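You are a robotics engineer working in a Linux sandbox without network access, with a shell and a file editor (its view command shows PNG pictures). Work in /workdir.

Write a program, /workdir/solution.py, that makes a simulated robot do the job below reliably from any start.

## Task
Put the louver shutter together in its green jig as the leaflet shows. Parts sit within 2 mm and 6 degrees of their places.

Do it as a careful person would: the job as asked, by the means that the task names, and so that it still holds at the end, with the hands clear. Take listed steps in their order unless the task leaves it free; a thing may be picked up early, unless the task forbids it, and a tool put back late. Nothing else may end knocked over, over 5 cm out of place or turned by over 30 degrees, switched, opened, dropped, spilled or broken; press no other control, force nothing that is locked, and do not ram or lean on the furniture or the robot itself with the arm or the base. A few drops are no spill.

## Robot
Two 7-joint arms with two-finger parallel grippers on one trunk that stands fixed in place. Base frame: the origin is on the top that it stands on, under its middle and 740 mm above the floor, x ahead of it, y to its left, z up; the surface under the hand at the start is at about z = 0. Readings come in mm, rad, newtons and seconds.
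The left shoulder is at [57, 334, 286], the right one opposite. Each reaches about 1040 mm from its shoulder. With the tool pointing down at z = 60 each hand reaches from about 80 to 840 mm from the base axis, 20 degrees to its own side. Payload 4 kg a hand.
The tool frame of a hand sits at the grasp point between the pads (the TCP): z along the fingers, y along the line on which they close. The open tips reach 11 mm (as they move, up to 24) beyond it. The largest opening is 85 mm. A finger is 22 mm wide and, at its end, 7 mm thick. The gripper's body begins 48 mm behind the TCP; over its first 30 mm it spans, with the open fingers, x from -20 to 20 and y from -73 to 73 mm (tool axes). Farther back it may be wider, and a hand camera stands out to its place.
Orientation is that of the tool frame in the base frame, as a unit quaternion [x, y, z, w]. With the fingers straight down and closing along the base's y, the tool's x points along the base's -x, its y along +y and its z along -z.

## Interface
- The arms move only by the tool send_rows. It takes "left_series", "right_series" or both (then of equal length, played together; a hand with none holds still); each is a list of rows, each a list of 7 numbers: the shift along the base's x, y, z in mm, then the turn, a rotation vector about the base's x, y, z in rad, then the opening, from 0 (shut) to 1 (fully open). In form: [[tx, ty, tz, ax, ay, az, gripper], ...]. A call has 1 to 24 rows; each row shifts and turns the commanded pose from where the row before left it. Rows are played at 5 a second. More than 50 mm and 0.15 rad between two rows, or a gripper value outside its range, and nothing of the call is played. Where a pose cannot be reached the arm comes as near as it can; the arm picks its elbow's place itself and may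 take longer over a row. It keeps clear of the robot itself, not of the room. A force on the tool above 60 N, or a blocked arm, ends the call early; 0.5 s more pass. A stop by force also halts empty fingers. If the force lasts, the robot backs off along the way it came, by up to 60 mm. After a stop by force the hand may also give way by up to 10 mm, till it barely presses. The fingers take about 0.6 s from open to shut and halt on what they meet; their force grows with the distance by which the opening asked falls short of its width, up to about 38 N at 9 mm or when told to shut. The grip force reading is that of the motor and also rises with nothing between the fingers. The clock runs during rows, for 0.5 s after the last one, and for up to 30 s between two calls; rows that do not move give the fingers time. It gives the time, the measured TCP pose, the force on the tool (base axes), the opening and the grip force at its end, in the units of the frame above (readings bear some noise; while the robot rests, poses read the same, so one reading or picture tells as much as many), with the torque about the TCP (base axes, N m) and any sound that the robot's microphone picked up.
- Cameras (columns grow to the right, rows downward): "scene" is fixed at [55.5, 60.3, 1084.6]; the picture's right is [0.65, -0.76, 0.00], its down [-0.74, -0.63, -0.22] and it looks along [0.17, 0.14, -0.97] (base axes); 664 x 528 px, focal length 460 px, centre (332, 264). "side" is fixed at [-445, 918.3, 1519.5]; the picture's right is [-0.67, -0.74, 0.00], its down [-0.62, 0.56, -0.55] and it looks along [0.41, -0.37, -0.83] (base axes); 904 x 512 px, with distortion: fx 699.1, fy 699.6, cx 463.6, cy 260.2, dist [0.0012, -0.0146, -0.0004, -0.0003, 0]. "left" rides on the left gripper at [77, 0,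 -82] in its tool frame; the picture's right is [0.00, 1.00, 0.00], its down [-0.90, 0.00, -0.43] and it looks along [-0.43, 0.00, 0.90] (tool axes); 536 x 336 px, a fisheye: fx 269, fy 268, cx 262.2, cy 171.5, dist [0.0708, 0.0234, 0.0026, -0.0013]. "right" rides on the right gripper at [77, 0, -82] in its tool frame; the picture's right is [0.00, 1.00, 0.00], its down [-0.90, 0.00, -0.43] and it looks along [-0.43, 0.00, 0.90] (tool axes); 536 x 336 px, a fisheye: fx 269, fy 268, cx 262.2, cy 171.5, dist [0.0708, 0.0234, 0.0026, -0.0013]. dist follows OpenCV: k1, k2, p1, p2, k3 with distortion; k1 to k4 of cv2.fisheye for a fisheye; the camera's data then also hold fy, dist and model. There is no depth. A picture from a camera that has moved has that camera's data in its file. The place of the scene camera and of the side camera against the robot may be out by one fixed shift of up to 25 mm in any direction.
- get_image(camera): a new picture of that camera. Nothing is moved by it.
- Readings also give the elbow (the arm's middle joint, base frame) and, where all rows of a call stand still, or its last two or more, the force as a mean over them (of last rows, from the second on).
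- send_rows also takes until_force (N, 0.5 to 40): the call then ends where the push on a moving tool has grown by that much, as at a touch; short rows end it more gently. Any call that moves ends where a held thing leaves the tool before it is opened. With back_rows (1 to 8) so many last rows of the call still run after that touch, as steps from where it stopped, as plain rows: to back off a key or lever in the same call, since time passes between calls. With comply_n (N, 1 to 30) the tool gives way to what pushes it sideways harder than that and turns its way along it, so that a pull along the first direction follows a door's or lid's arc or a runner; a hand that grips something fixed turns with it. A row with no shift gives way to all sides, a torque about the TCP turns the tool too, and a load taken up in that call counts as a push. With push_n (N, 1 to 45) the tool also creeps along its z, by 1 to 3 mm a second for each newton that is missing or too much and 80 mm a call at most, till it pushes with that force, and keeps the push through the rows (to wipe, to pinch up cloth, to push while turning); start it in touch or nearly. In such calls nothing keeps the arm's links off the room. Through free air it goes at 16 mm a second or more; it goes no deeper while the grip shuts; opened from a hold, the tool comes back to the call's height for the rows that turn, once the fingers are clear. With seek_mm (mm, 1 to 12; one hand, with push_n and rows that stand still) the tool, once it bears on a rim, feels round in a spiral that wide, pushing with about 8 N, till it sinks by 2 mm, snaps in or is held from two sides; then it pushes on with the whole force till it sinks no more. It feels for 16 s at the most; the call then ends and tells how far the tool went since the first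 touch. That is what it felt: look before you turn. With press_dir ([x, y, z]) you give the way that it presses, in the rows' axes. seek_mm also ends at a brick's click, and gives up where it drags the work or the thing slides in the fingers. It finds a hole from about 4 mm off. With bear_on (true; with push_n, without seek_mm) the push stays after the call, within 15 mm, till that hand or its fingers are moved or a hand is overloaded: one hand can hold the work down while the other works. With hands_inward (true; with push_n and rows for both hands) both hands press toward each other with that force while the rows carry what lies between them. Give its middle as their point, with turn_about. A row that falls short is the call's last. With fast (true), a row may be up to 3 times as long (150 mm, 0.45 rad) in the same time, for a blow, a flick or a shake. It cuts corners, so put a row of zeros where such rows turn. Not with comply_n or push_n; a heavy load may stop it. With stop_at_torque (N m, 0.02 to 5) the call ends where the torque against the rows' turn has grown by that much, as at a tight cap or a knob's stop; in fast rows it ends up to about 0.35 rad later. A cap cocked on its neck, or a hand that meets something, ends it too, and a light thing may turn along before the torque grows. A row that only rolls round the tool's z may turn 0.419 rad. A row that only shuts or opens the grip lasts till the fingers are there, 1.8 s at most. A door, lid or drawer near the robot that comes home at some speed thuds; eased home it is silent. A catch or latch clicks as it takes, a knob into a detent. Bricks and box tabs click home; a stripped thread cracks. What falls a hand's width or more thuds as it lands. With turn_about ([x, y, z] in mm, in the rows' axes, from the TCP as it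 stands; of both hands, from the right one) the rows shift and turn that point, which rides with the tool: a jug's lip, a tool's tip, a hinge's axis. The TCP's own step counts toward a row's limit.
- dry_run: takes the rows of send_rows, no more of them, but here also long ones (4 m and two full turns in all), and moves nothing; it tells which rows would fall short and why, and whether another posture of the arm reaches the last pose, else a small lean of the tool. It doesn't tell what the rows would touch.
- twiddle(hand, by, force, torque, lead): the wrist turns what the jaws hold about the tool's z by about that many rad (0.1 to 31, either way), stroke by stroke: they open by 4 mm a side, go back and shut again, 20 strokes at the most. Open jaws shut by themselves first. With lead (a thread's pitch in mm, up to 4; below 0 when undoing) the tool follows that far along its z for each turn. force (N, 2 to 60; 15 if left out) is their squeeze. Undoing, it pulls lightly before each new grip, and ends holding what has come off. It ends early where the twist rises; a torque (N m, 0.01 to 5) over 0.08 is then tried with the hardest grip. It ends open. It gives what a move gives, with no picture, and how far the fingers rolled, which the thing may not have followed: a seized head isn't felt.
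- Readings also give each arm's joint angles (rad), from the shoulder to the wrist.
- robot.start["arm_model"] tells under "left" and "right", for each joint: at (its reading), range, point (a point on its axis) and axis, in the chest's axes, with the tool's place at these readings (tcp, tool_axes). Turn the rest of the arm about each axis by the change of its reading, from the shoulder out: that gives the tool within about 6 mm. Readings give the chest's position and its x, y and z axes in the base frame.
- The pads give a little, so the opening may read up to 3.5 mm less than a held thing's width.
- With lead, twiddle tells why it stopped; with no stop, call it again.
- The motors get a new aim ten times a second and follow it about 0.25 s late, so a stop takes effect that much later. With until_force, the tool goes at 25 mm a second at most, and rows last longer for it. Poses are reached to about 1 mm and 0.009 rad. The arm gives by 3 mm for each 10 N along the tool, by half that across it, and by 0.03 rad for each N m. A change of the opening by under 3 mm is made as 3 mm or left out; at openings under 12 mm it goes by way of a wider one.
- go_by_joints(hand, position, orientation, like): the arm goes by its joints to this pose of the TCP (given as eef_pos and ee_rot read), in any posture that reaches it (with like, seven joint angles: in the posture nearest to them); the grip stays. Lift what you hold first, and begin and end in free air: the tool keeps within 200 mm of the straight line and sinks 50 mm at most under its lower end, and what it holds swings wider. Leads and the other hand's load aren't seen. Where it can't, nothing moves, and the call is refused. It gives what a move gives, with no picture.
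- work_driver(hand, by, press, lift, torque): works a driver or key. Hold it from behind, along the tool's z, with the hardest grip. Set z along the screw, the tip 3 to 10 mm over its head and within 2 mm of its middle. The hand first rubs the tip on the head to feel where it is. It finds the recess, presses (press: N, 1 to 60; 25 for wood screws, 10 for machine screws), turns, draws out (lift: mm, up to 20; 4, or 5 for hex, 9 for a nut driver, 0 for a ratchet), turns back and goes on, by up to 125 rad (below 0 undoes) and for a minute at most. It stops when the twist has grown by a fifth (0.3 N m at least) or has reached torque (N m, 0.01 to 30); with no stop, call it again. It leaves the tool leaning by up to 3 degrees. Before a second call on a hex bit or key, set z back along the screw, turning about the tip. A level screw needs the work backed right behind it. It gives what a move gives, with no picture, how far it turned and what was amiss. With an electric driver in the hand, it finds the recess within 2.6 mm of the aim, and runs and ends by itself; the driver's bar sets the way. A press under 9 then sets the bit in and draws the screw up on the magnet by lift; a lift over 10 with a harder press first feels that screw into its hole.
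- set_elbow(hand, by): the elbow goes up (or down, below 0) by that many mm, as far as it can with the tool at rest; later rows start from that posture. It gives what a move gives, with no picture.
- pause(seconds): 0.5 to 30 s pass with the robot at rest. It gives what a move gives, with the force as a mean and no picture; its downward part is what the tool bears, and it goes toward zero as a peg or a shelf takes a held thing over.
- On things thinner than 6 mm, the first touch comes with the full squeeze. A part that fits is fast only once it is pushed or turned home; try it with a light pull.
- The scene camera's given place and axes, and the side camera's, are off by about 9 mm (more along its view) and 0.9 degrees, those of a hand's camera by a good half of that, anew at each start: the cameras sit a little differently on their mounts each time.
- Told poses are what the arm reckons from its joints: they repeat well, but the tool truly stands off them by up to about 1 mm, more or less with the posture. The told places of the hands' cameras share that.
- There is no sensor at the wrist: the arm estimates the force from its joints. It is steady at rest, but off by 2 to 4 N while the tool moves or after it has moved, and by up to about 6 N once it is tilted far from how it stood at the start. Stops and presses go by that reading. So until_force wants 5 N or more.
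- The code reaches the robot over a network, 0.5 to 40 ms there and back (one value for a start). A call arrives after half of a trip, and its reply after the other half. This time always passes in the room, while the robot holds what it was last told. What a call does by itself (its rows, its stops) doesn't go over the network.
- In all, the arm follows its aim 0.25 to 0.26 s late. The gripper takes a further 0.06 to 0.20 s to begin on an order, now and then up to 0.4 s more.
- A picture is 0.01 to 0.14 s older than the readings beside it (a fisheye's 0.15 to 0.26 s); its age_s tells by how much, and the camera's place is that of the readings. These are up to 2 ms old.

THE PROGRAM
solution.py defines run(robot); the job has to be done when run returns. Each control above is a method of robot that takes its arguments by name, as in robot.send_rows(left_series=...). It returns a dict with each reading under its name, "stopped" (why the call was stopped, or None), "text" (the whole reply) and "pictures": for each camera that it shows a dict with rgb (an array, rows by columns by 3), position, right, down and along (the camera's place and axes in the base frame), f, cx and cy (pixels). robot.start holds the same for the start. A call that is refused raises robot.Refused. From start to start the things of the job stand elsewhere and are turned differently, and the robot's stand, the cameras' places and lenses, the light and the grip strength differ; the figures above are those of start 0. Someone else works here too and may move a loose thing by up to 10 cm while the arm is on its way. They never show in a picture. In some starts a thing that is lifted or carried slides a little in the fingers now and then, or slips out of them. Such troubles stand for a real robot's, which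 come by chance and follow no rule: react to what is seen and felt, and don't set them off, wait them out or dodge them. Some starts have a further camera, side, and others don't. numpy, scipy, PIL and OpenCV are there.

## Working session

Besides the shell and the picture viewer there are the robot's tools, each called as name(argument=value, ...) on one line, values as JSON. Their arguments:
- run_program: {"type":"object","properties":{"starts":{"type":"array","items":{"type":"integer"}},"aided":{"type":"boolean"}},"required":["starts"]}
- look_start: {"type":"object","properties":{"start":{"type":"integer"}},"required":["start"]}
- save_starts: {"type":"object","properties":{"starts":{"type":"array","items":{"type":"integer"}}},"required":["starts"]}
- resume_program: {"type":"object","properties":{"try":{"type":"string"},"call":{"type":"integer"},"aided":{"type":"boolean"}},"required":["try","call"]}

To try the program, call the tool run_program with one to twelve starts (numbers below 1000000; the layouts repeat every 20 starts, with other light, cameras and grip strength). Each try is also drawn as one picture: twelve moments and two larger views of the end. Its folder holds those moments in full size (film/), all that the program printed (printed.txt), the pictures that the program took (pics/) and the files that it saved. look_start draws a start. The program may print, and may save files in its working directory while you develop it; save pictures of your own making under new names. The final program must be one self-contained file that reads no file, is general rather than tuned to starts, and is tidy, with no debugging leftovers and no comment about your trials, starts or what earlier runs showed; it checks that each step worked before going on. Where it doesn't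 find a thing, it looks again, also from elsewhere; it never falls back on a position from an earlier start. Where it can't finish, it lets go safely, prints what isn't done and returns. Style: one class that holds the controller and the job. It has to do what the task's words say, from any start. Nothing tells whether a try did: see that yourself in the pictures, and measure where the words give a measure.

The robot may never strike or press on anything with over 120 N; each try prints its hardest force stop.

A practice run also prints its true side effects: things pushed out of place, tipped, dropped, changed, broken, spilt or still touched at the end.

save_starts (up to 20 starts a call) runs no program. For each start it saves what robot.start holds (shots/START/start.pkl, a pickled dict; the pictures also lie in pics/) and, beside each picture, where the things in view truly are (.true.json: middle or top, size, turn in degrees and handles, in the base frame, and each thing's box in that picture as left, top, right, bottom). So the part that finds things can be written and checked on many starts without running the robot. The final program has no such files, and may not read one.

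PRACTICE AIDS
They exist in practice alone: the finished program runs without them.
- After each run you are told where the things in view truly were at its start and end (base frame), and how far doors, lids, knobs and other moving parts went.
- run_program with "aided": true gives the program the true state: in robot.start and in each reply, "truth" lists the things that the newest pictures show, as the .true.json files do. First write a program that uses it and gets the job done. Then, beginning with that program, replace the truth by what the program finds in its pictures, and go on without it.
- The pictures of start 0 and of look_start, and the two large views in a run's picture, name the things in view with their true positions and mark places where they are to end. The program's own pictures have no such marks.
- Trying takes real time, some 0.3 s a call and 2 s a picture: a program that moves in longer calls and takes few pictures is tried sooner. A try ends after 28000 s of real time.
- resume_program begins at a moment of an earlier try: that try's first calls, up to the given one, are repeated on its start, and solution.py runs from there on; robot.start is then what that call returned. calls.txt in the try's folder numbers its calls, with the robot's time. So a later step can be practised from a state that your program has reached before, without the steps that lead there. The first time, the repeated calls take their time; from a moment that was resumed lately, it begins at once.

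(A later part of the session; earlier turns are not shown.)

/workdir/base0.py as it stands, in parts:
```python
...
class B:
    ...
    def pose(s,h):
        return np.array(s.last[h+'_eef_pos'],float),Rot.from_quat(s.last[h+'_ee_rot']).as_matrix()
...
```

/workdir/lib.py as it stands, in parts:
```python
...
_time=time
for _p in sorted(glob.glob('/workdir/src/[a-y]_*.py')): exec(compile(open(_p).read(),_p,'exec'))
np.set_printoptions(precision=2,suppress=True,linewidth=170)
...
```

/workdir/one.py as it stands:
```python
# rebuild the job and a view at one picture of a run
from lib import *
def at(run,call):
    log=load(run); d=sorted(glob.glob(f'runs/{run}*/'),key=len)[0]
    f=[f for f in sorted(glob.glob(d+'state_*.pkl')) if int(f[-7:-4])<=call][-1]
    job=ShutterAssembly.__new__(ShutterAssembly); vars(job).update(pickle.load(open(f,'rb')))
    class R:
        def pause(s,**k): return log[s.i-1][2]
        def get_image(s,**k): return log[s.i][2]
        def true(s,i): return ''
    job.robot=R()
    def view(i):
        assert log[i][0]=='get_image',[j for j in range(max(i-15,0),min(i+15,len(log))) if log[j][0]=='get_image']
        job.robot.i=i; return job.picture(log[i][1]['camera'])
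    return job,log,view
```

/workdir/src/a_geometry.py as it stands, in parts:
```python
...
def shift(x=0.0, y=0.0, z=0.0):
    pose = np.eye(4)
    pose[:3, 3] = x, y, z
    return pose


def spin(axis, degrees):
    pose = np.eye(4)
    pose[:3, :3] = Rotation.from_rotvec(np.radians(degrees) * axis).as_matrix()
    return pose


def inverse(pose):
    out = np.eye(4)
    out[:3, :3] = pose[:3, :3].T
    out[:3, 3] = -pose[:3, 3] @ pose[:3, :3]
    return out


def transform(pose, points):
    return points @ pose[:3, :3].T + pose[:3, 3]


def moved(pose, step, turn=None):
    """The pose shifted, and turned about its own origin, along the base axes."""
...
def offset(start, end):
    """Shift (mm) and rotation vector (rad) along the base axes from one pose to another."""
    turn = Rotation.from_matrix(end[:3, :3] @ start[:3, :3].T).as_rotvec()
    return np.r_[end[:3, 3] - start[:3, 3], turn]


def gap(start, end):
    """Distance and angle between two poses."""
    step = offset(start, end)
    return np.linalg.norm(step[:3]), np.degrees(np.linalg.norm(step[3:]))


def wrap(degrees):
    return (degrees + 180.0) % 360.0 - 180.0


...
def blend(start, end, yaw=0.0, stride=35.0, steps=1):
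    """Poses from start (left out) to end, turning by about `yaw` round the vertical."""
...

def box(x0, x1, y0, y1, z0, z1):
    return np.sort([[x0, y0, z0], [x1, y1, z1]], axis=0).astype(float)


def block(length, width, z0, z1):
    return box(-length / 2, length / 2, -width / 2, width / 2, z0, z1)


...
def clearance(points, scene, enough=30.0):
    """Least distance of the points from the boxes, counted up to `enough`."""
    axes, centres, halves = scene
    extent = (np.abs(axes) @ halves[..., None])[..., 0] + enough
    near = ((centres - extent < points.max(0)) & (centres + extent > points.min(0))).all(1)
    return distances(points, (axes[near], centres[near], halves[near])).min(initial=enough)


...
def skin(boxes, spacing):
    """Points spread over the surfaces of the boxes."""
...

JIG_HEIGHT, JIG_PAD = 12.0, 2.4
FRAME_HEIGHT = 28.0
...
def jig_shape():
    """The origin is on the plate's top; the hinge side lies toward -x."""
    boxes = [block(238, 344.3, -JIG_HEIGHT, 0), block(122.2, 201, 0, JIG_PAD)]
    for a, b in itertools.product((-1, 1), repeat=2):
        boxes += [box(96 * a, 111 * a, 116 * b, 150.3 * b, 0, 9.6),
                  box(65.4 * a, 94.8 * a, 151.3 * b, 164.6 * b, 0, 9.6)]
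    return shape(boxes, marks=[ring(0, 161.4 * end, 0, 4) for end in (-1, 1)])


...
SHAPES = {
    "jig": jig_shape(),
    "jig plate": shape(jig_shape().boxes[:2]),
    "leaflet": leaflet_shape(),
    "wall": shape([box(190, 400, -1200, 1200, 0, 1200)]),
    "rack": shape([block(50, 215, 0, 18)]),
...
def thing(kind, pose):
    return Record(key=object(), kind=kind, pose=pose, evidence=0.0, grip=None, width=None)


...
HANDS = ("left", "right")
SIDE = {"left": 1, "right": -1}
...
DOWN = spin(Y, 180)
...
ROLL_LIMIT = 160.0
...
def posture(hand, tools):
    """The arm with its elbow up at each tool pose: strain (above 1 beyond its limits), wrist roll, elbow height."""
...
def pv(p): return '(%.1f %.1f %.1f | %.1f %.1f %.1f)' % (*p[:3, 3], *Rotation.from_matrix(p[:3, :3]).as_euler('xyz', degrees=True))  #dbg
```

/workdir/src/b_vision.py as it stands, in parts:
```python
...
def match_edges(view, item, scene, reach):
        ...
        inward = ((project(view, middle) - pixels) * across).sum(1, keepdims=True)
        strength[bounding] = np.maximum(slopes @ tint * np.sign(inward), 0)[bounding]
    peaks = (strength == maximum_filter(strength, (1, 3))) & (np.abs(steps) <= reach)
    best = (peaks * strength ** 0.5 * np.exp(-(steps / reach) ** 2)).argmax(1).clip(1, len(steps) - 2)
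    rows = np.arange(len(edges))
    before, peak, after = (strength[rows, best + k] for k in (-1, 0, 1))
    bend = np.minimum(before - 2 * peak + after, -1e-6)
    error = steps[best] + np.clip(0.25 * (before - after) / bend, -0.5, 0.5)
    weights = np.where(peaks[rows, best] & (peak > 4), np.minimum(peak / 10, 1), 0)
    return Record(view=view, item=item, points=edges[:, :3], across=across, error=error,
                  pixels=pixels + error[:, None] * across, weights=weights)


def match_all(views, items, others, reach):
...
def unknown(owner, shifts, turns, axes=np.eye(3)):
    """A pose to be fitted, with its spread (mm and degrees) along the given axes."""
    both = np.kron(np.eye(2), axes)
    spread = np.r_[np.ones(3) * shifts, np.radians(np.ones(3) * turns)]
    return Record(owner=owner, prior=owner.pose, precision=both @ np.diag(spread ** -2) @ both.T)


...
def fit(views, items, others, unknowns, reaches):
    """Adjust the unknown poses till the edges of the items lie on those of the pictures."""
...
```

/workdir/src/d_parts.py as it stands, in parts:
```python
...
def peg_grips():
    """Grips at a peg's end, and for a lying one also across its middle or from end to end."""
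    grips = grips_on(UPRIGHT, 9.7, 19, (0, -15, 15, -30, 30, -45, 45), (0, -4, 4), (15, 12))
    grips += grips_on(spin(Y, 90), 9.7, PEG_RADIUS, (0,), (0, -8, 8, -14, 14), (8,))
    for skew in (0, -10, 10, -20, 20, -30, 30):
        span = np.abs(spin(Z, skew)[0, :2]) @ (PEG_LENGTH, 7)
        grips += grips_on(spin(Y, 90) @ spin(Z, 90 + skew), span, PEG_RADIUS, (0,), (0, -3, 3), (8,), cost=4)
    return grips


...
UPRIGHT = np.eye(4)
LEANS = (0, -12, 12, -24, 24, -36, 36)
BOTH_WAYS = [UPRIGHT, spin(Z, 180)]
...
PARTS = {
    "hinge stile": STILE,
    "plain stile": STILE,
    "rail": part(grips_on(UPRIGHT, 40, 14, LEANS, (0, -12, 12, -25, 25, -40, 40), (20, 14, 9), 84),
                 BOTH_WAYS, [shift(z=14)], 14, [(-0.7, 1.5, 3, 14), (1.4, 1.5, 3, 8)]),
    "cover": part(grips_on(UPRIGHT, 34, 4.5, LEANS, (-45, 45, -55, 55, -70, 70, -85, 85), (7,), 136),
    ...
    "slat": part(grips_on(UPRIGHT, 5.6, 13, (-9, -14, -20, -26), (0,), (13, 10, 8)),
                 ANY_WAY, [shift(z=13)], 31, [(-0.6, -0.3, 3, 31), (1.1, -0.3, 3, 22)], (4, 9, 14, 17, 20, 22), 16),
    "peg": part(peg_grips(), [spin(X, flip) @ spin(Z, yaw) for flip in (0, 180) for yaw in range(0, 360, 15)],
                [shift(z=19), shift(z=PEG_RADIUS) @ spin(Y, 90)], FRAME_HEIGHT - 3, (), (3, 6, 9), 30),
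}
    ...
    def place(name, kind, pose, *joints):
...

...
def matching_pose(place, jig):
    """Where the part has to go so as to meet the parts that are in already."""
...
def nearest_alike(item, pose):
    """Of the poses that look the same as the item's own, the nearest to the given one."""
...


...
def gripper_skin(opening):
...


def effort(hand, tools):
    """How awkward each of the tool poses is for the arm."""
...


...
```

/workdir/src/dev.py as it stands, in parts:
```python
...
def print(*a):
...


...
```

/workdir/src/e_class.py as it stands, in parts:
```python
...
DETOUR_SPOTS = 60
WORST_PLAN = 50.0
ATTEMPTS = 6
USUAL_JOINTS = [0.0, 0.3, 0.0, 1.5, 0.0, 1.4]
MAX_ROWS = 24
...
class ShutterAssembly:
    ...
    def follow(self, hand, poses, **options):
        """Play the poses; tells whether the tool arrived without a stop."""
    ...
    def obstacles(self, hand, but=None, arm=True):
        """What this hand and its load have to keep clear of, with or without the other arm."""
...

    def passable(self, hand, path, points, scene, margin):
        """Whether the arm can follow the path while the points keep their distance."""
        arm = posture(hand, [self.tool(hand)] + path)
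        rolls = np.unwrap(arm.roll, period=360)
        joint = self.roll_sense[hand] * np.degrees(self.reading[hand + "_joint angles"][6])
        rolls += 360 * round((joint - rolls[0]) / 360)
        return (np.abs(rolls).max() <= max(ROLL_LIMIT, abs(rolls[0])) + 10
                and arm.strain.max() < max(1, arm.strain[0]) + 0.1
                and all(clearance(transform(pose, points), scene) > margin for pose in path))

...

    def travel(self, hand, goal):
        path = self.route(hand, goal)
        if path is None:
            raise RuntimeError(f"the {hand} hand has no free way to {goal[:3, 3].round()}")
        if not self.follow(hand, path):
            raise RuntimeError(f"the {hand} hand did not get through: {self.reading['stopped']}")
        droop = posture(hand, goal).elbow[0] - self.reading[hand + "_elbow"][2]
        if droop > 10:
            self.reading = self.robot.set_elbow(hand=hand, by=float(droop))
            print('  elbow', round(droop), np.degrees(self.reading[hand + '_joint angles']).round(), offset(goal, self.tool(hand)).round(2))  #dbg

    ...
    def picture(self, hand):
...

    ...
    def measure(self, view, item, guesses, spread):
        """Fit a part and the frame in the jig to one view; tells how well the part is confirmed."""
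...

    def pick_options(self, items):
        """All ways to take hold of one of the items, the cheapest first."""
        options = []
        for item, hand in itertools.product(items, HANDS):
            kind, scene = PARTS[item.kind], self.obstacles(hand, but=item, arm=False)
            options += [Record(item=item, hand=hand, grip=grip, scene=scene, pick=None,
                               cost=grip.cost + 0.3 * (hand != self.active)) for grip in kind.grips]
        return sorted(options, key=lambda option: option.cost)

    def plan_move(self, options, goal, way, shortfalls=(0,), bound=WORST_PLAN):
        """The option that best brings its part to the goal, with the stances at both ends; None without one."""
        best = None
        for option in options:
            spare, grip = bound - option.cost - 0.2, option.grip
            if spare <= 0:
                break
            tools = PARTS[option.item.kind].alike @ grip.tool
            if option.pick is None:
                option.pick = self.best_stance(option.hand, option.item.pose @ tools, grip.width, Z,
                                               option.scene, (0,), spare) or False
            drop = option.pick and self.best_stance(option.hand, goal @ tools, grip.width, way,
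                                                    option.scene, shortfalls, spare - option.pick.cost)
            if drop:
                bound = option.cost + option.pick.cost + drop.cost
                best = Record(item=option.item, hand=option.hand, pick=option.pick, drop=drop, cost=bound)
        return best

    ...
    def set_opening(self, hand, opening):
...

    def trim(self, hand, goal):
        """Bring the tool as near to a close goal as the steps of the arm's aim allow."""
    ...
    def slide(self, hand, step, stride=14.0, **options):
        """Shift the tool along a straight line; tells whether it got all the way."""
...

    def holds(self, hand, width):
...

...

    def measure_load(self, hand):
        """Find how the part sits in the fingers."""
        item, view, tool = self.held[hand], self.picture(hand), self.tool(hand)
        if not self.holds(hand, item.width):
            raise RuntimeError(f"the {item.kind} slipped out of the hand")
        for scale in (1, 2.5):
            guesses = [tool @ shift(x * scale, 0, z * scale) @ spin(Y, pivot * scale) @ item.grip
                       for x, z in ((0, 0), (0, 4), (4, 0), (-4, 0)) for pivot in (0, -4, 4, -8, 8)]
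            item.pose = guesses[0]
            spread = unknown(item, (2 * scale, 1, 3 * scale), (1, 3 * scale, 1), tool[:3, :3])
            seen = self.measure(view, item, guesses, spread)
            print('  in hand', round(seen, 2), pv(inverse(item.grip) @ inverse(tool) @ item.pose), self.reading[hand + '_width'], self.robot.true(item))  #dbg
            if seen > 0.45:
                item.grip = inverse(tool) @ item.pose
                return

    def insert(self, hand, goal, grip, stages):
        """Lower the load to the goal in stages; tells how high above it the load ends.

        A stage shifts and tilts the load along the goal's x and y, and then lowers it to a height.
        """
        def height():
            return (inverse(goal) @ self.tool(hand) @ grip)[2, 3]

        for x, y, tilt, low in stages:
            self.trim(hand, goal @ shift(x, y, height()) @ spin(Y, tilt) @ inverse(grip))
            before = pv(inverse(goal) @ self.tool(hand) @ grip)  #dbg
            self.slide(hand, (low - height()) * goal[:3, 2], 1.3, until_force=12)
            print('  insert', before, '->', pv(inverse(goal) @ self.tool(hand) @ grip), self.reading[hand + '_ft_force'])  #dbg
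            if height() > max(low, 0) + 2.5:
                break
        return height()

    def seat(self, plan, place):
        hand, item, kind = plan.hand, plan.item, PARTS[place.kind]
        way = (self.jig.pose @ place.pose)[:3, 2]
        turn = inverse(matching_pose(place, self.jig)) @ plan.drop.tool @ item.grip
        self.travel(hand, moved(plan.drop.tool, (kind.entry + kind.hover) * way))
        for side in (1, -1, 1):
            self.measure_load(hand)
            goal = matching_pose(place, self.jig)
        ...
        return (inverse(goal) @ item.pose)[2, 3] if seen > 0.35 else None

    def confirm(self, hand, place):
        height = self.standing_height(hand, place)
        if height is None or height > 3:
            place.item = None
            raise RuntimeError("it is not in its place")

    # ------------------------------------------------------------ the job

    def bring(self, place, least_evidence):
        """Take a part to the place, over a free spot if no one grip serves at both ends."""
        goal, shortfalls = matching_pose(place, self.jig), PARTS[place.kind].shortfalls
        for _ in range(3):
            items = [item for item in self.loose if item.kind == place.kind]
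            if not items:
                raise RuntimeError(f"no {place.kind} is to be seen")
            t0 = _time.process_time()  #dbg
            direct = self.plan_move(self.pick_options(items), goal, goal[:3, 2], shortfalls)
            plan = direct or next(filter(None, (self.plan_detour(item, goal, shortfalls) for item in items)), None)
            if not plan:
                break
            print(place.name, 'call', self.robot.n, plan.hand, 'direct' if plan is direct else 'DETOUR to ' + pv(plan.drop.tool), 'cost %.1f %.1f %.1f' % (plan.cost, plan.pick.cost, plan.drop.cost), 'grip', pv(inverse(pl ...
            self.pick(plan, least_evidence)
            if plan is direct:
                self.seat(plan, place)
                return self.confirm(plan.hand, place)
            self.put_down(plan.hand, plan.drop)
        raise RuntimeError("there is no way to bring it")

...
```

View /workdir/v/out.png

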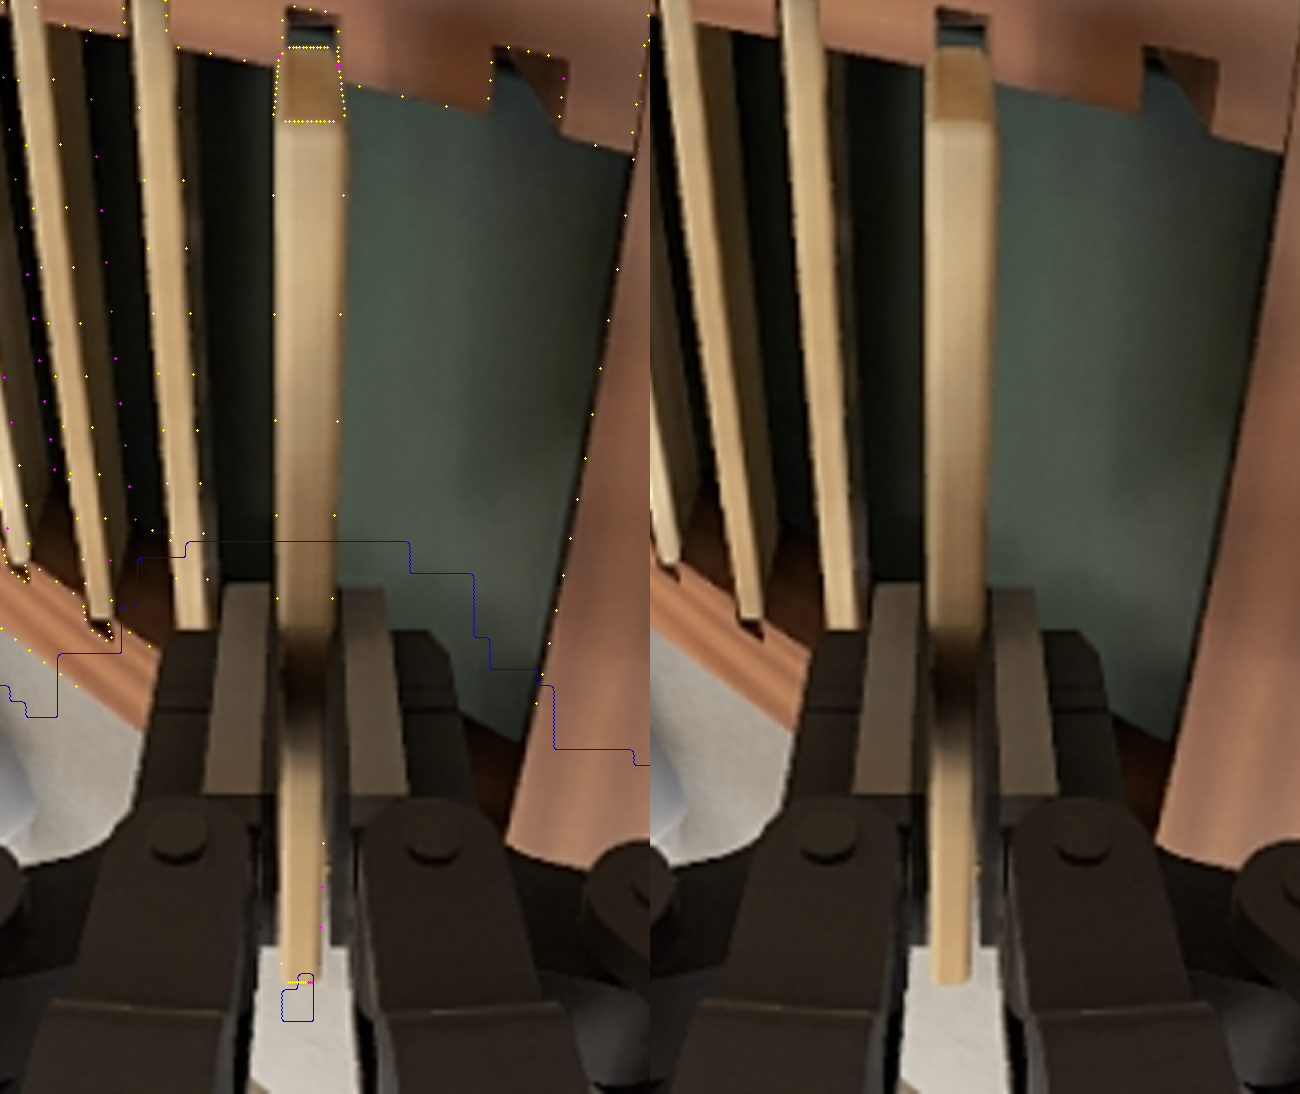

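```bash
cd /workdir && cat > ed.py <<'E'
def cut(path,a,b,new):
    t=open(path).read(); i=t.index(a); j=t.index(b,i) if b else len(t); open(path,'w').write(t[:i]+new+t[j:])
def sub(path,old,new):
    t=open(path).read(); assert old in t,(path,old); open(path,'w').write(t.replace(old,new))
A,B,C,D,E=('/workdir/src/'+n for n in ('a_geometry.py','b_vision.py','c_detect.py','d_parts.py','e_class.py'))
E
python3 - <<'E'
from ed import *
sub(A,'JIG_HEIGHT, JIG_PAD = 12.0, 2.4','JIG_HEIGHT, JIG_PAD = 12.0, 4.0')
sub(A,'block(122.2, 201, 0, JIG_PAD)]','block(122.2, 201, 0, JIG_PAD - 1.6)]')
sub(A,'def box(x0','''def heading(start, end):
    """The shorter turn round the vertical from one pose to another."""
    turn = Rotation.from_matrix(end[:3, :3] @ start[:3, :3].T).as_quat()
    return wrap(2 * np.degrees(np.arctan2(turn[2], turn[3])))


def upright(tool, share=1.0):
    """The tool turned by that share of the way toward pointing straight down."""
    return moved(tool, 0, share * Rotation.align_vectors([-Z], [tool[:3, 2]])[0].as_rotvec())


def box(x0''')
sub(A,'''    return Record(key=object(), kind=kind, pose=pose, evidence=0.0, grip=None, width=None)''','''    return Record(key=object(), kind=kind, pose=pose, evidence=0.0, stray=False, grip=None, width=None)''')
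sub(B,'''    weights = np.where(peaks[rows, best] & (peak > 4), np.minimum(peak / 10, 1), 0)
''','''    weights = np.where(peaks[rows, best] & (peak > 4), np.minimum(peak / 10, 1), 0)
    if item.kind == "peg":  # Blur makes so thin a thing look thinner or thicker all round.
        side = np.sign(inward[:, 0])
        error -= side * np.clip(weights @ (side * error) / (weights.sum() + 1), -0.6, 0.6)
''')
sub(D,'[(-0.7, 1.5, 3, 14), (1.4, 1.5, 3, 8)]','[(-2, 1.5, 4.5, 13), (1.2, 1.5, 2.5, 8)]')
sub(D,'[(-0.6, -0.3, 3, 31), (1.1, -0.3, 3, 22)], (4, 9, 14, 17, 20, 22), 16)','[(-3, -0.3, 6, 28.5), (1.0, -0.3, 3, 22)], (9, 14, 17, 20, 22), 16)')
sub(D,'FRAME_HEIGHT - 3, (), (3, 6, 9), 30)','FRAME_HEIGHT - 3, (), (12,), 12)')
sub(D,'(0, -4, 4), (15, 12))','(0, -4, 4), (17, 13))')
sub(D,'(0,), (0, -3, 3), (8,), cost=4)','(0,), (0, -3, 3, -7, 7), (8,), cost=4)')
sub(D,'hover=9','hover=10')
t=open(D).read()
t+='''

def courses(start, goal, points):
    """Ways from start to goal, as poses to pass, that keep the points above the table's clutter.

    The low and direct ones come first.
    """
    random, ways = np.random.default_rng(0), []
    for level, spread in itertools.product(TRAVEL_LEVELS, np.linspace(0, 1, 50)):
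        ends = [moved(pose, max(level - transform(pose, points)[:, 2].min(), 0) * Z) for pose in (start, goal)]
        middle = [400, (start[1, 3] + goal[1, 3]) / 2, ends[0][2, 3] + 60]
        detour = [upright(moved(end, spread * random.random() * (random.normal(middle, (70, 120, 30)) - end[:3, 3]),
                                spread * random.normal(0, 0.7) * Z), spread * random.random()) for end in ends]
        ways.append((level + 250 * spread, [start, ends[0], *detour, ends[1], goal]))
    return [way for _, way in sorted(ways, key=lambda pair: pair[0])]
'''
t=t.replace('LEANS = (0,','TRAVEL_LEVELS = (48, 58, 70, 90, 125, 190, 280, 380)\nLEANS = (0,')
open(D,'w').write(t)
cut(E,'    def passable(','    def travel(','''    def within_reach(self, hand, path):
        """Whether the arm can follow the path from where it is."""
        arm = posture(hand, [self.tool(hand)] + path)
        rolls = np.unwrap(arm.roll, period=360)
        joint = self.roll_sense[hand] * np.degrees(self.reading[hand + "_joint angles"][6])
        rolls += 360 * round((joint - rolls[0]) / 360)
        return (np.abs(rolls).max() <= max(ROLL_LIMIT, abs(rolls[0])) + 10
                and arm.strain.max() < max(1, arm.strain[0]) + 0.1)

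    def route(self, hand, goal):
        """A free path to the goal, as low and as direct as the room allows; None without one."""
        start, scene, load = self.tool(hand), self.obstacles(hand), self.held[hand]
        points, stride = gripper_skin(self.opening[hand]), 24.0 if load else 35.0
        if load:
            points = np.r_[points, transform(load.grip, skin(SHAPES[load.kind].boxes, 9))]
        ends = [(end, clearance(transform(end, points), scene) - 2) for end in (start, goal)]

        def free(pose):
            margin = min(14, *(room + 0.1 * gap(end, pose)[0] for end, room in ends))
            return clearance(transform(pose, points), scene, 15) > margin

        for course, long_way in itertools.product(courses(start, goal, points), (False, True)):
            path = []
            for leg, (first, last) in enumerate(zip(course, course[1:])):
                yaw = heading(first, last)
                if max(gap(first, last)) > 0.01:
                    path += blend(first, last, yaw - np.copysign(360, yaw) * (long_way and leg == 2), stride)
            if self.within_reach(hand, path) and all(map(free, path)):
                return path or [goal]
        return None

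''')
cut(E,'    def pick_options(','    def plan_move(','''    def pick_options(self, items):
        """All ways to take hold of one of the items, the cheapest first; earlier items are preferred."""
        options = []
        for (rank, item), hand in itertools.product(enumerate(items), HANDS):
            scene, cost = self.obstacles(hand, but=item, arm=False), rank + 0.3 * (hand != self.active)
            options += [Record(item=item, hand=hand, grip=grip, scene=scene, pick=None, cost=cost + grip.cost)
                        for grip in PARTS[item.kind].grips]
        return sorted(options, key=lambda option: option.cost)

''')
cut(E,'    def measure_load(','    # ------------------------------------------------------------ the job','''    def measure_load(self, hand):
        """Find how the part sits in the fingers."""
        item, view, tool = self.held[hand], self.picture(hand), self.tool(hand)
        if not self.holds(hand, item.width):
            raise RuntimeError(f"the {item.kind} slipped out of the hand")
        for scale in (1, 2.5):
            guesses = [tool @ shift(x * scale, 0, z * scale) @ spin(Y, pivot * scale) @ item.grip
                       for x, z in ((0, 0), (0, 4), (4, 0), (-4, 0)) for pivot in (0, -4, 4, -8, 8)]
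            item.pose = guesses[0]
            play = (1, 0.5, 2.5) if item.kind == "peg" else (2, 1, 3)
            spread = unknown(item, np.multiply(play, (scale, 1, scale)), (1, 3 * scale, 1), tool[:3, :3])
            seen = self.measure(view, item, guesses, spread)
            print('  in hand', round(seen, 2), pv(inverse(item.grip) @ inverse(tool) @ item.pose), self.reading[hand + '_width'], self.robot.true(item))  #dbg
            if seen > 0.4:
                item.grip = inverse(tool) @ item.pose
                return

    def insert(self, hand, goal, grip, stages):
        """Lower the load toward the goal in stages; tells whether it got through them.

        A stage shifts and tilts the load along the goal's x and y, and then lowers it to a height.
        """
        def height():
            return (inverse(goal) @ self.tool(hand) @ grip)[2, 3]

        for x, y, tilt, low in stages:
            self.trim(hand, goal @ shift(x, y, height()) @ spin(Y, tilt) @ inverse(grip))
            before = pv(inverse(goal) @ self.tool(hand) @ grip)  #dbg
            self.slide(hand, (low - height()) * goal[:3, 2], 1.3, until_force=12)
            print('  insert', before, '->', pv(inverse(goal) @ self.tool(hand) @ grip), self.reading[hand + '_ft_force'])  #dbg
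            if height() > max(low, 0) + 2.5:
                return False
        return True

    def feel_for_hole(self, hand):
        """Let the load, which bears on a rim, feel round for its hole; tells whether it sank in."""
        start = self.tool(hand)
        self.follow(hand, [start] * 2, push_n=10, seek_mm=5, press_dir=[0, 0, -1])
        print('  seek', offset(start, self.tool(hand))[:3].round(1), self.reading['text'][-300:].split('chest')[0])  #dbg
        return start[2, 3] - self.tool(hand)[2, 3] > 6

    def seat(self, plan, place):
        """Put the load into its place and let it go."""
        hand, item, kind = plan.hand, plan.item, PARTS[place.kind]
        goal, low = matching_pose(place, self.jig), plan.drop.shortfall
        way, turn = goal[:3, 2], inverse(goal) @ plan.drop.tool @ item.grip
        aside = 11 * (item.kind == "peg") * plan.drop.tool[:3, 1]
        hover = moved(plan.drop.tool, (kind.entry + kind.hover) * way + aside)
        self.travel(hand, hover)
        for side in (1, -1, 1, -1):
            self.measure_load(hand)
            goal = matching_pose(place, self.jig)
            stages = [(x * side, y, tilt * side, height) for x, y, tilt, height in kind.stages]
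            done = self.insert(hand, goal, item.grip @ inverse(turn), stages + [(0, 0, 0, low or -1.5)])
            if item.kind == "peg":
                done = done or self.feel_for_hole(hand)
            elif done:
                self.measure_load(hand)
                ends = np.outer((-1, 1), X) * SHAPES[item.kind].boxes[0, 1]
                done = transform(inverse(goal) @ self.tool(hand) @ item.grip, ends)[:, 2].max() < low + 5.5
            if done:
                break
            self.slide(hand, (hover - self.tool(hand))[:3, 3] @ way * way)
            self.slide(hand, aside)
        else:
            raise RuntimeError("it does not go in")
        self.set_opening(hand, plan.drop.opening)
        item.pose, item.stray = goal @ turn, False
        self.held[hand], place.item = None, item
        self.slide(hand, (45 - low) * way)

    def station_over(self, hand, height):
        """A pose of the tool at that height over where it is, as upright as the arm allows."""
        tool = moved(self.tool(hand), (height - self.tool(hand)[2, 3]) * Z)
        stations = [upright(tool, share) for share in (1, 0.75, 0.5, 0.25, 0)]
        return next((pose for pose in stations if effort(hand, pose) < np.inf), tool)

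    def standing_height(self, hand, place):
        """Look at a seated part; tells how high it stands over its place, infinite if it is not there."""
        item, goal = place.item, matching_pose(place, self.jig)
        self.travel(hand, self.station_over(hand, 100))
        home = moved(item.pose, goal[:3, 3] - item.pose[:3, 3])
        guesses = [moved(home, rise * goal[:3, 2]) for rise in np.arange(0, PARTS[place.kind].entry, 2.5)]
        item.pose = home
        seen = self.measure(self.picture(hand), item, guesses, unknown(item, (1, 1, 8), (1, 1, 1), goal[:3, :3]))
        print('  confirm', round(seen, 2), pv(inverse(self.jig.pose @ place.pose) @ nearest_alike(item, self.jig.pose @ place.pose)), self.robot.true(item))  #dbg
        return (inverse(goal) @ item.pose)[2, 3] if seen > 0.45 else np.inf

    def press(self, hand, place, height):
        """Push home with the shut fingers a part that stands that high; tells how high it is felt to end."""
        goal, half = matching_pose(place, self.jig), SHAPES[place.kind].boxes[:, 1].max(0)
        top = transform(goal, (half[2] + height / 2) * Z)
        top[2] = goal[2, 3] + np.abs(goal[2, :3]) @ half
        tool = self.station_over(hand, 100)
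        tips = transform(tool, gripper_skin(0.0))
        tool = moved(tool, top - tips[tips[:, 2] < tips[:, 2].min() + 1].mean(0))
        self.opening[hand] = 0.0
        self.travel(hand, moved(tool, (height + 8) * Z))
        self.trim(hand, moved(tool, (height + 8) * Z))
        self.slide(hand, -(height + 8 + 10) * Z, 1.5, until_force=PRESS_FORCE)
        felt = self.tool(hand)[2, 3] - tool[2, 3]
        print('  press', round(felt, 1), self.reading[hand + '_ft_force'], self.robot.true(place.item))  #dbg
        self.slide(hand, 30 * Z)
        return felt

    def confirm(self, hand, place):
        """Make sure that a part which was let go is home; pegs are a push fit."""
        if place.kind == "peg":
            height = self.press(hand, place, PARTS["peg"].shortfalls[0])
        else:
            height = self.standing_height(hand, place)
            if 2 < height < np.inf:
                self.press(hand, place, height)
                height = self.standing_height(hand, place)
        if abs(height) > 3:
            place.item = None
            raise RuntimeError("it is not in its place")

''')
sub(E,'''            items = [item for item in self.loose if item.kind == place.kind]
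''','''            items = sorted((item for item in self.loose if item.kind == place.kind),
                           key=lambda item: gap(item.pose, goal)[0])
''')
sub(E,'WORST_PLAN = 50.0\n','WORST_PLAN = 50.0\nPRESS_FORCE = 32.0\n')
E
cat > /tmp/r.py <<'E'
import sys; sys.path.insert(0,'/workdir')
from one import *
for run,call,goal in (('021_start0',71,None),('021_start0',146,None),('021_start4',479,'park'),('021_start5',726,'park')):
    job,log,view=at(run,call)
    k=call
    while 'left_eef_pos' not in log[k][2]: k-=1
    job.reading=log[k if not goal else -1][2]; h=job.active if run!='021_start5' else 'left'; it=job.held[h]
    if goal: g=shift(420,580*SIDE[h],320)@spin(Z,200*SIDE[h])@DOWN; job.held[h]=None
    elif call==71: g=moved(shift(262,220,30)@spin(Z,-150)@inverse(it.grip),45*Z)
    else: g=moved(matching_pose(job.places[0],job.jig)@inverse(it.grip),20*Z)
    t=time.time(); p=job.route(h,g); print(run,h,pv(job.tool(h)),pv(g),p and len(p),round(time.time()-t,1),posture(h,[job.tool(h),g]))
    if p: print('    ',[q[:3,3].round().astype(int).tolist() for q in p[::4]])
E
python3 /tmp/r.py
```

```text
021_start0 left (214.4 450.0 85.5 | 179.8 24.2 -6.3) (270.2 224.7 92.7 | 180.0 24.0 30.0) 16 0.6 namespace(strain=array([0.26, 0.  ]), roll=array([ 13.74, -20.78]), elbow=array([662.12, 661.25]))
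     [[231, 439, 90], [295, 393, 107], [286, 324, 101], [277, 254, 95]]
021_start0 right (265.7 224.9 84.9 | -179.9 -12.0 -150.1) (159.2 216.5 63.0 | 180.0 -12.0 90.1) None 5.1 namespace(strain=array([0.31, 0.38]), roll=array([-146.19,  -15.59]), elbow=array([512.6 , 599.14]))
021_start4 right (382.9 305.4 94.8 | 179.0 -28.8 105.8) (420.0 -580.0 320.0 | 180.0 0.0 -20.0) 28 0.3 namespace(strain=array([0.  , 0.41]), roll=array([-72.81, -14.78]), elbow=array([533.09, 686.5 ]))
     [[389, 289, 99], [400, 172, 127], [405, 38, 157], [410, -96, 188], [414, -231, 219], [419, -365, 249], [424, -499, 280]]
021_start5 left (481.5 217.9 109.8 | -179.7 -44.8 73.0) (420.0 580.0 320.0 | 180.0 0.0 20.0) 15 0.1 namespace(strain=array([0.  , 0.41]), roll=array([-144.25,   14.78]), elbow=array([583.85, 686.5 ]))
     [[479, 226, 113], [461, 333, 175], [443, 441, 237], [426, 548, 299]]
```

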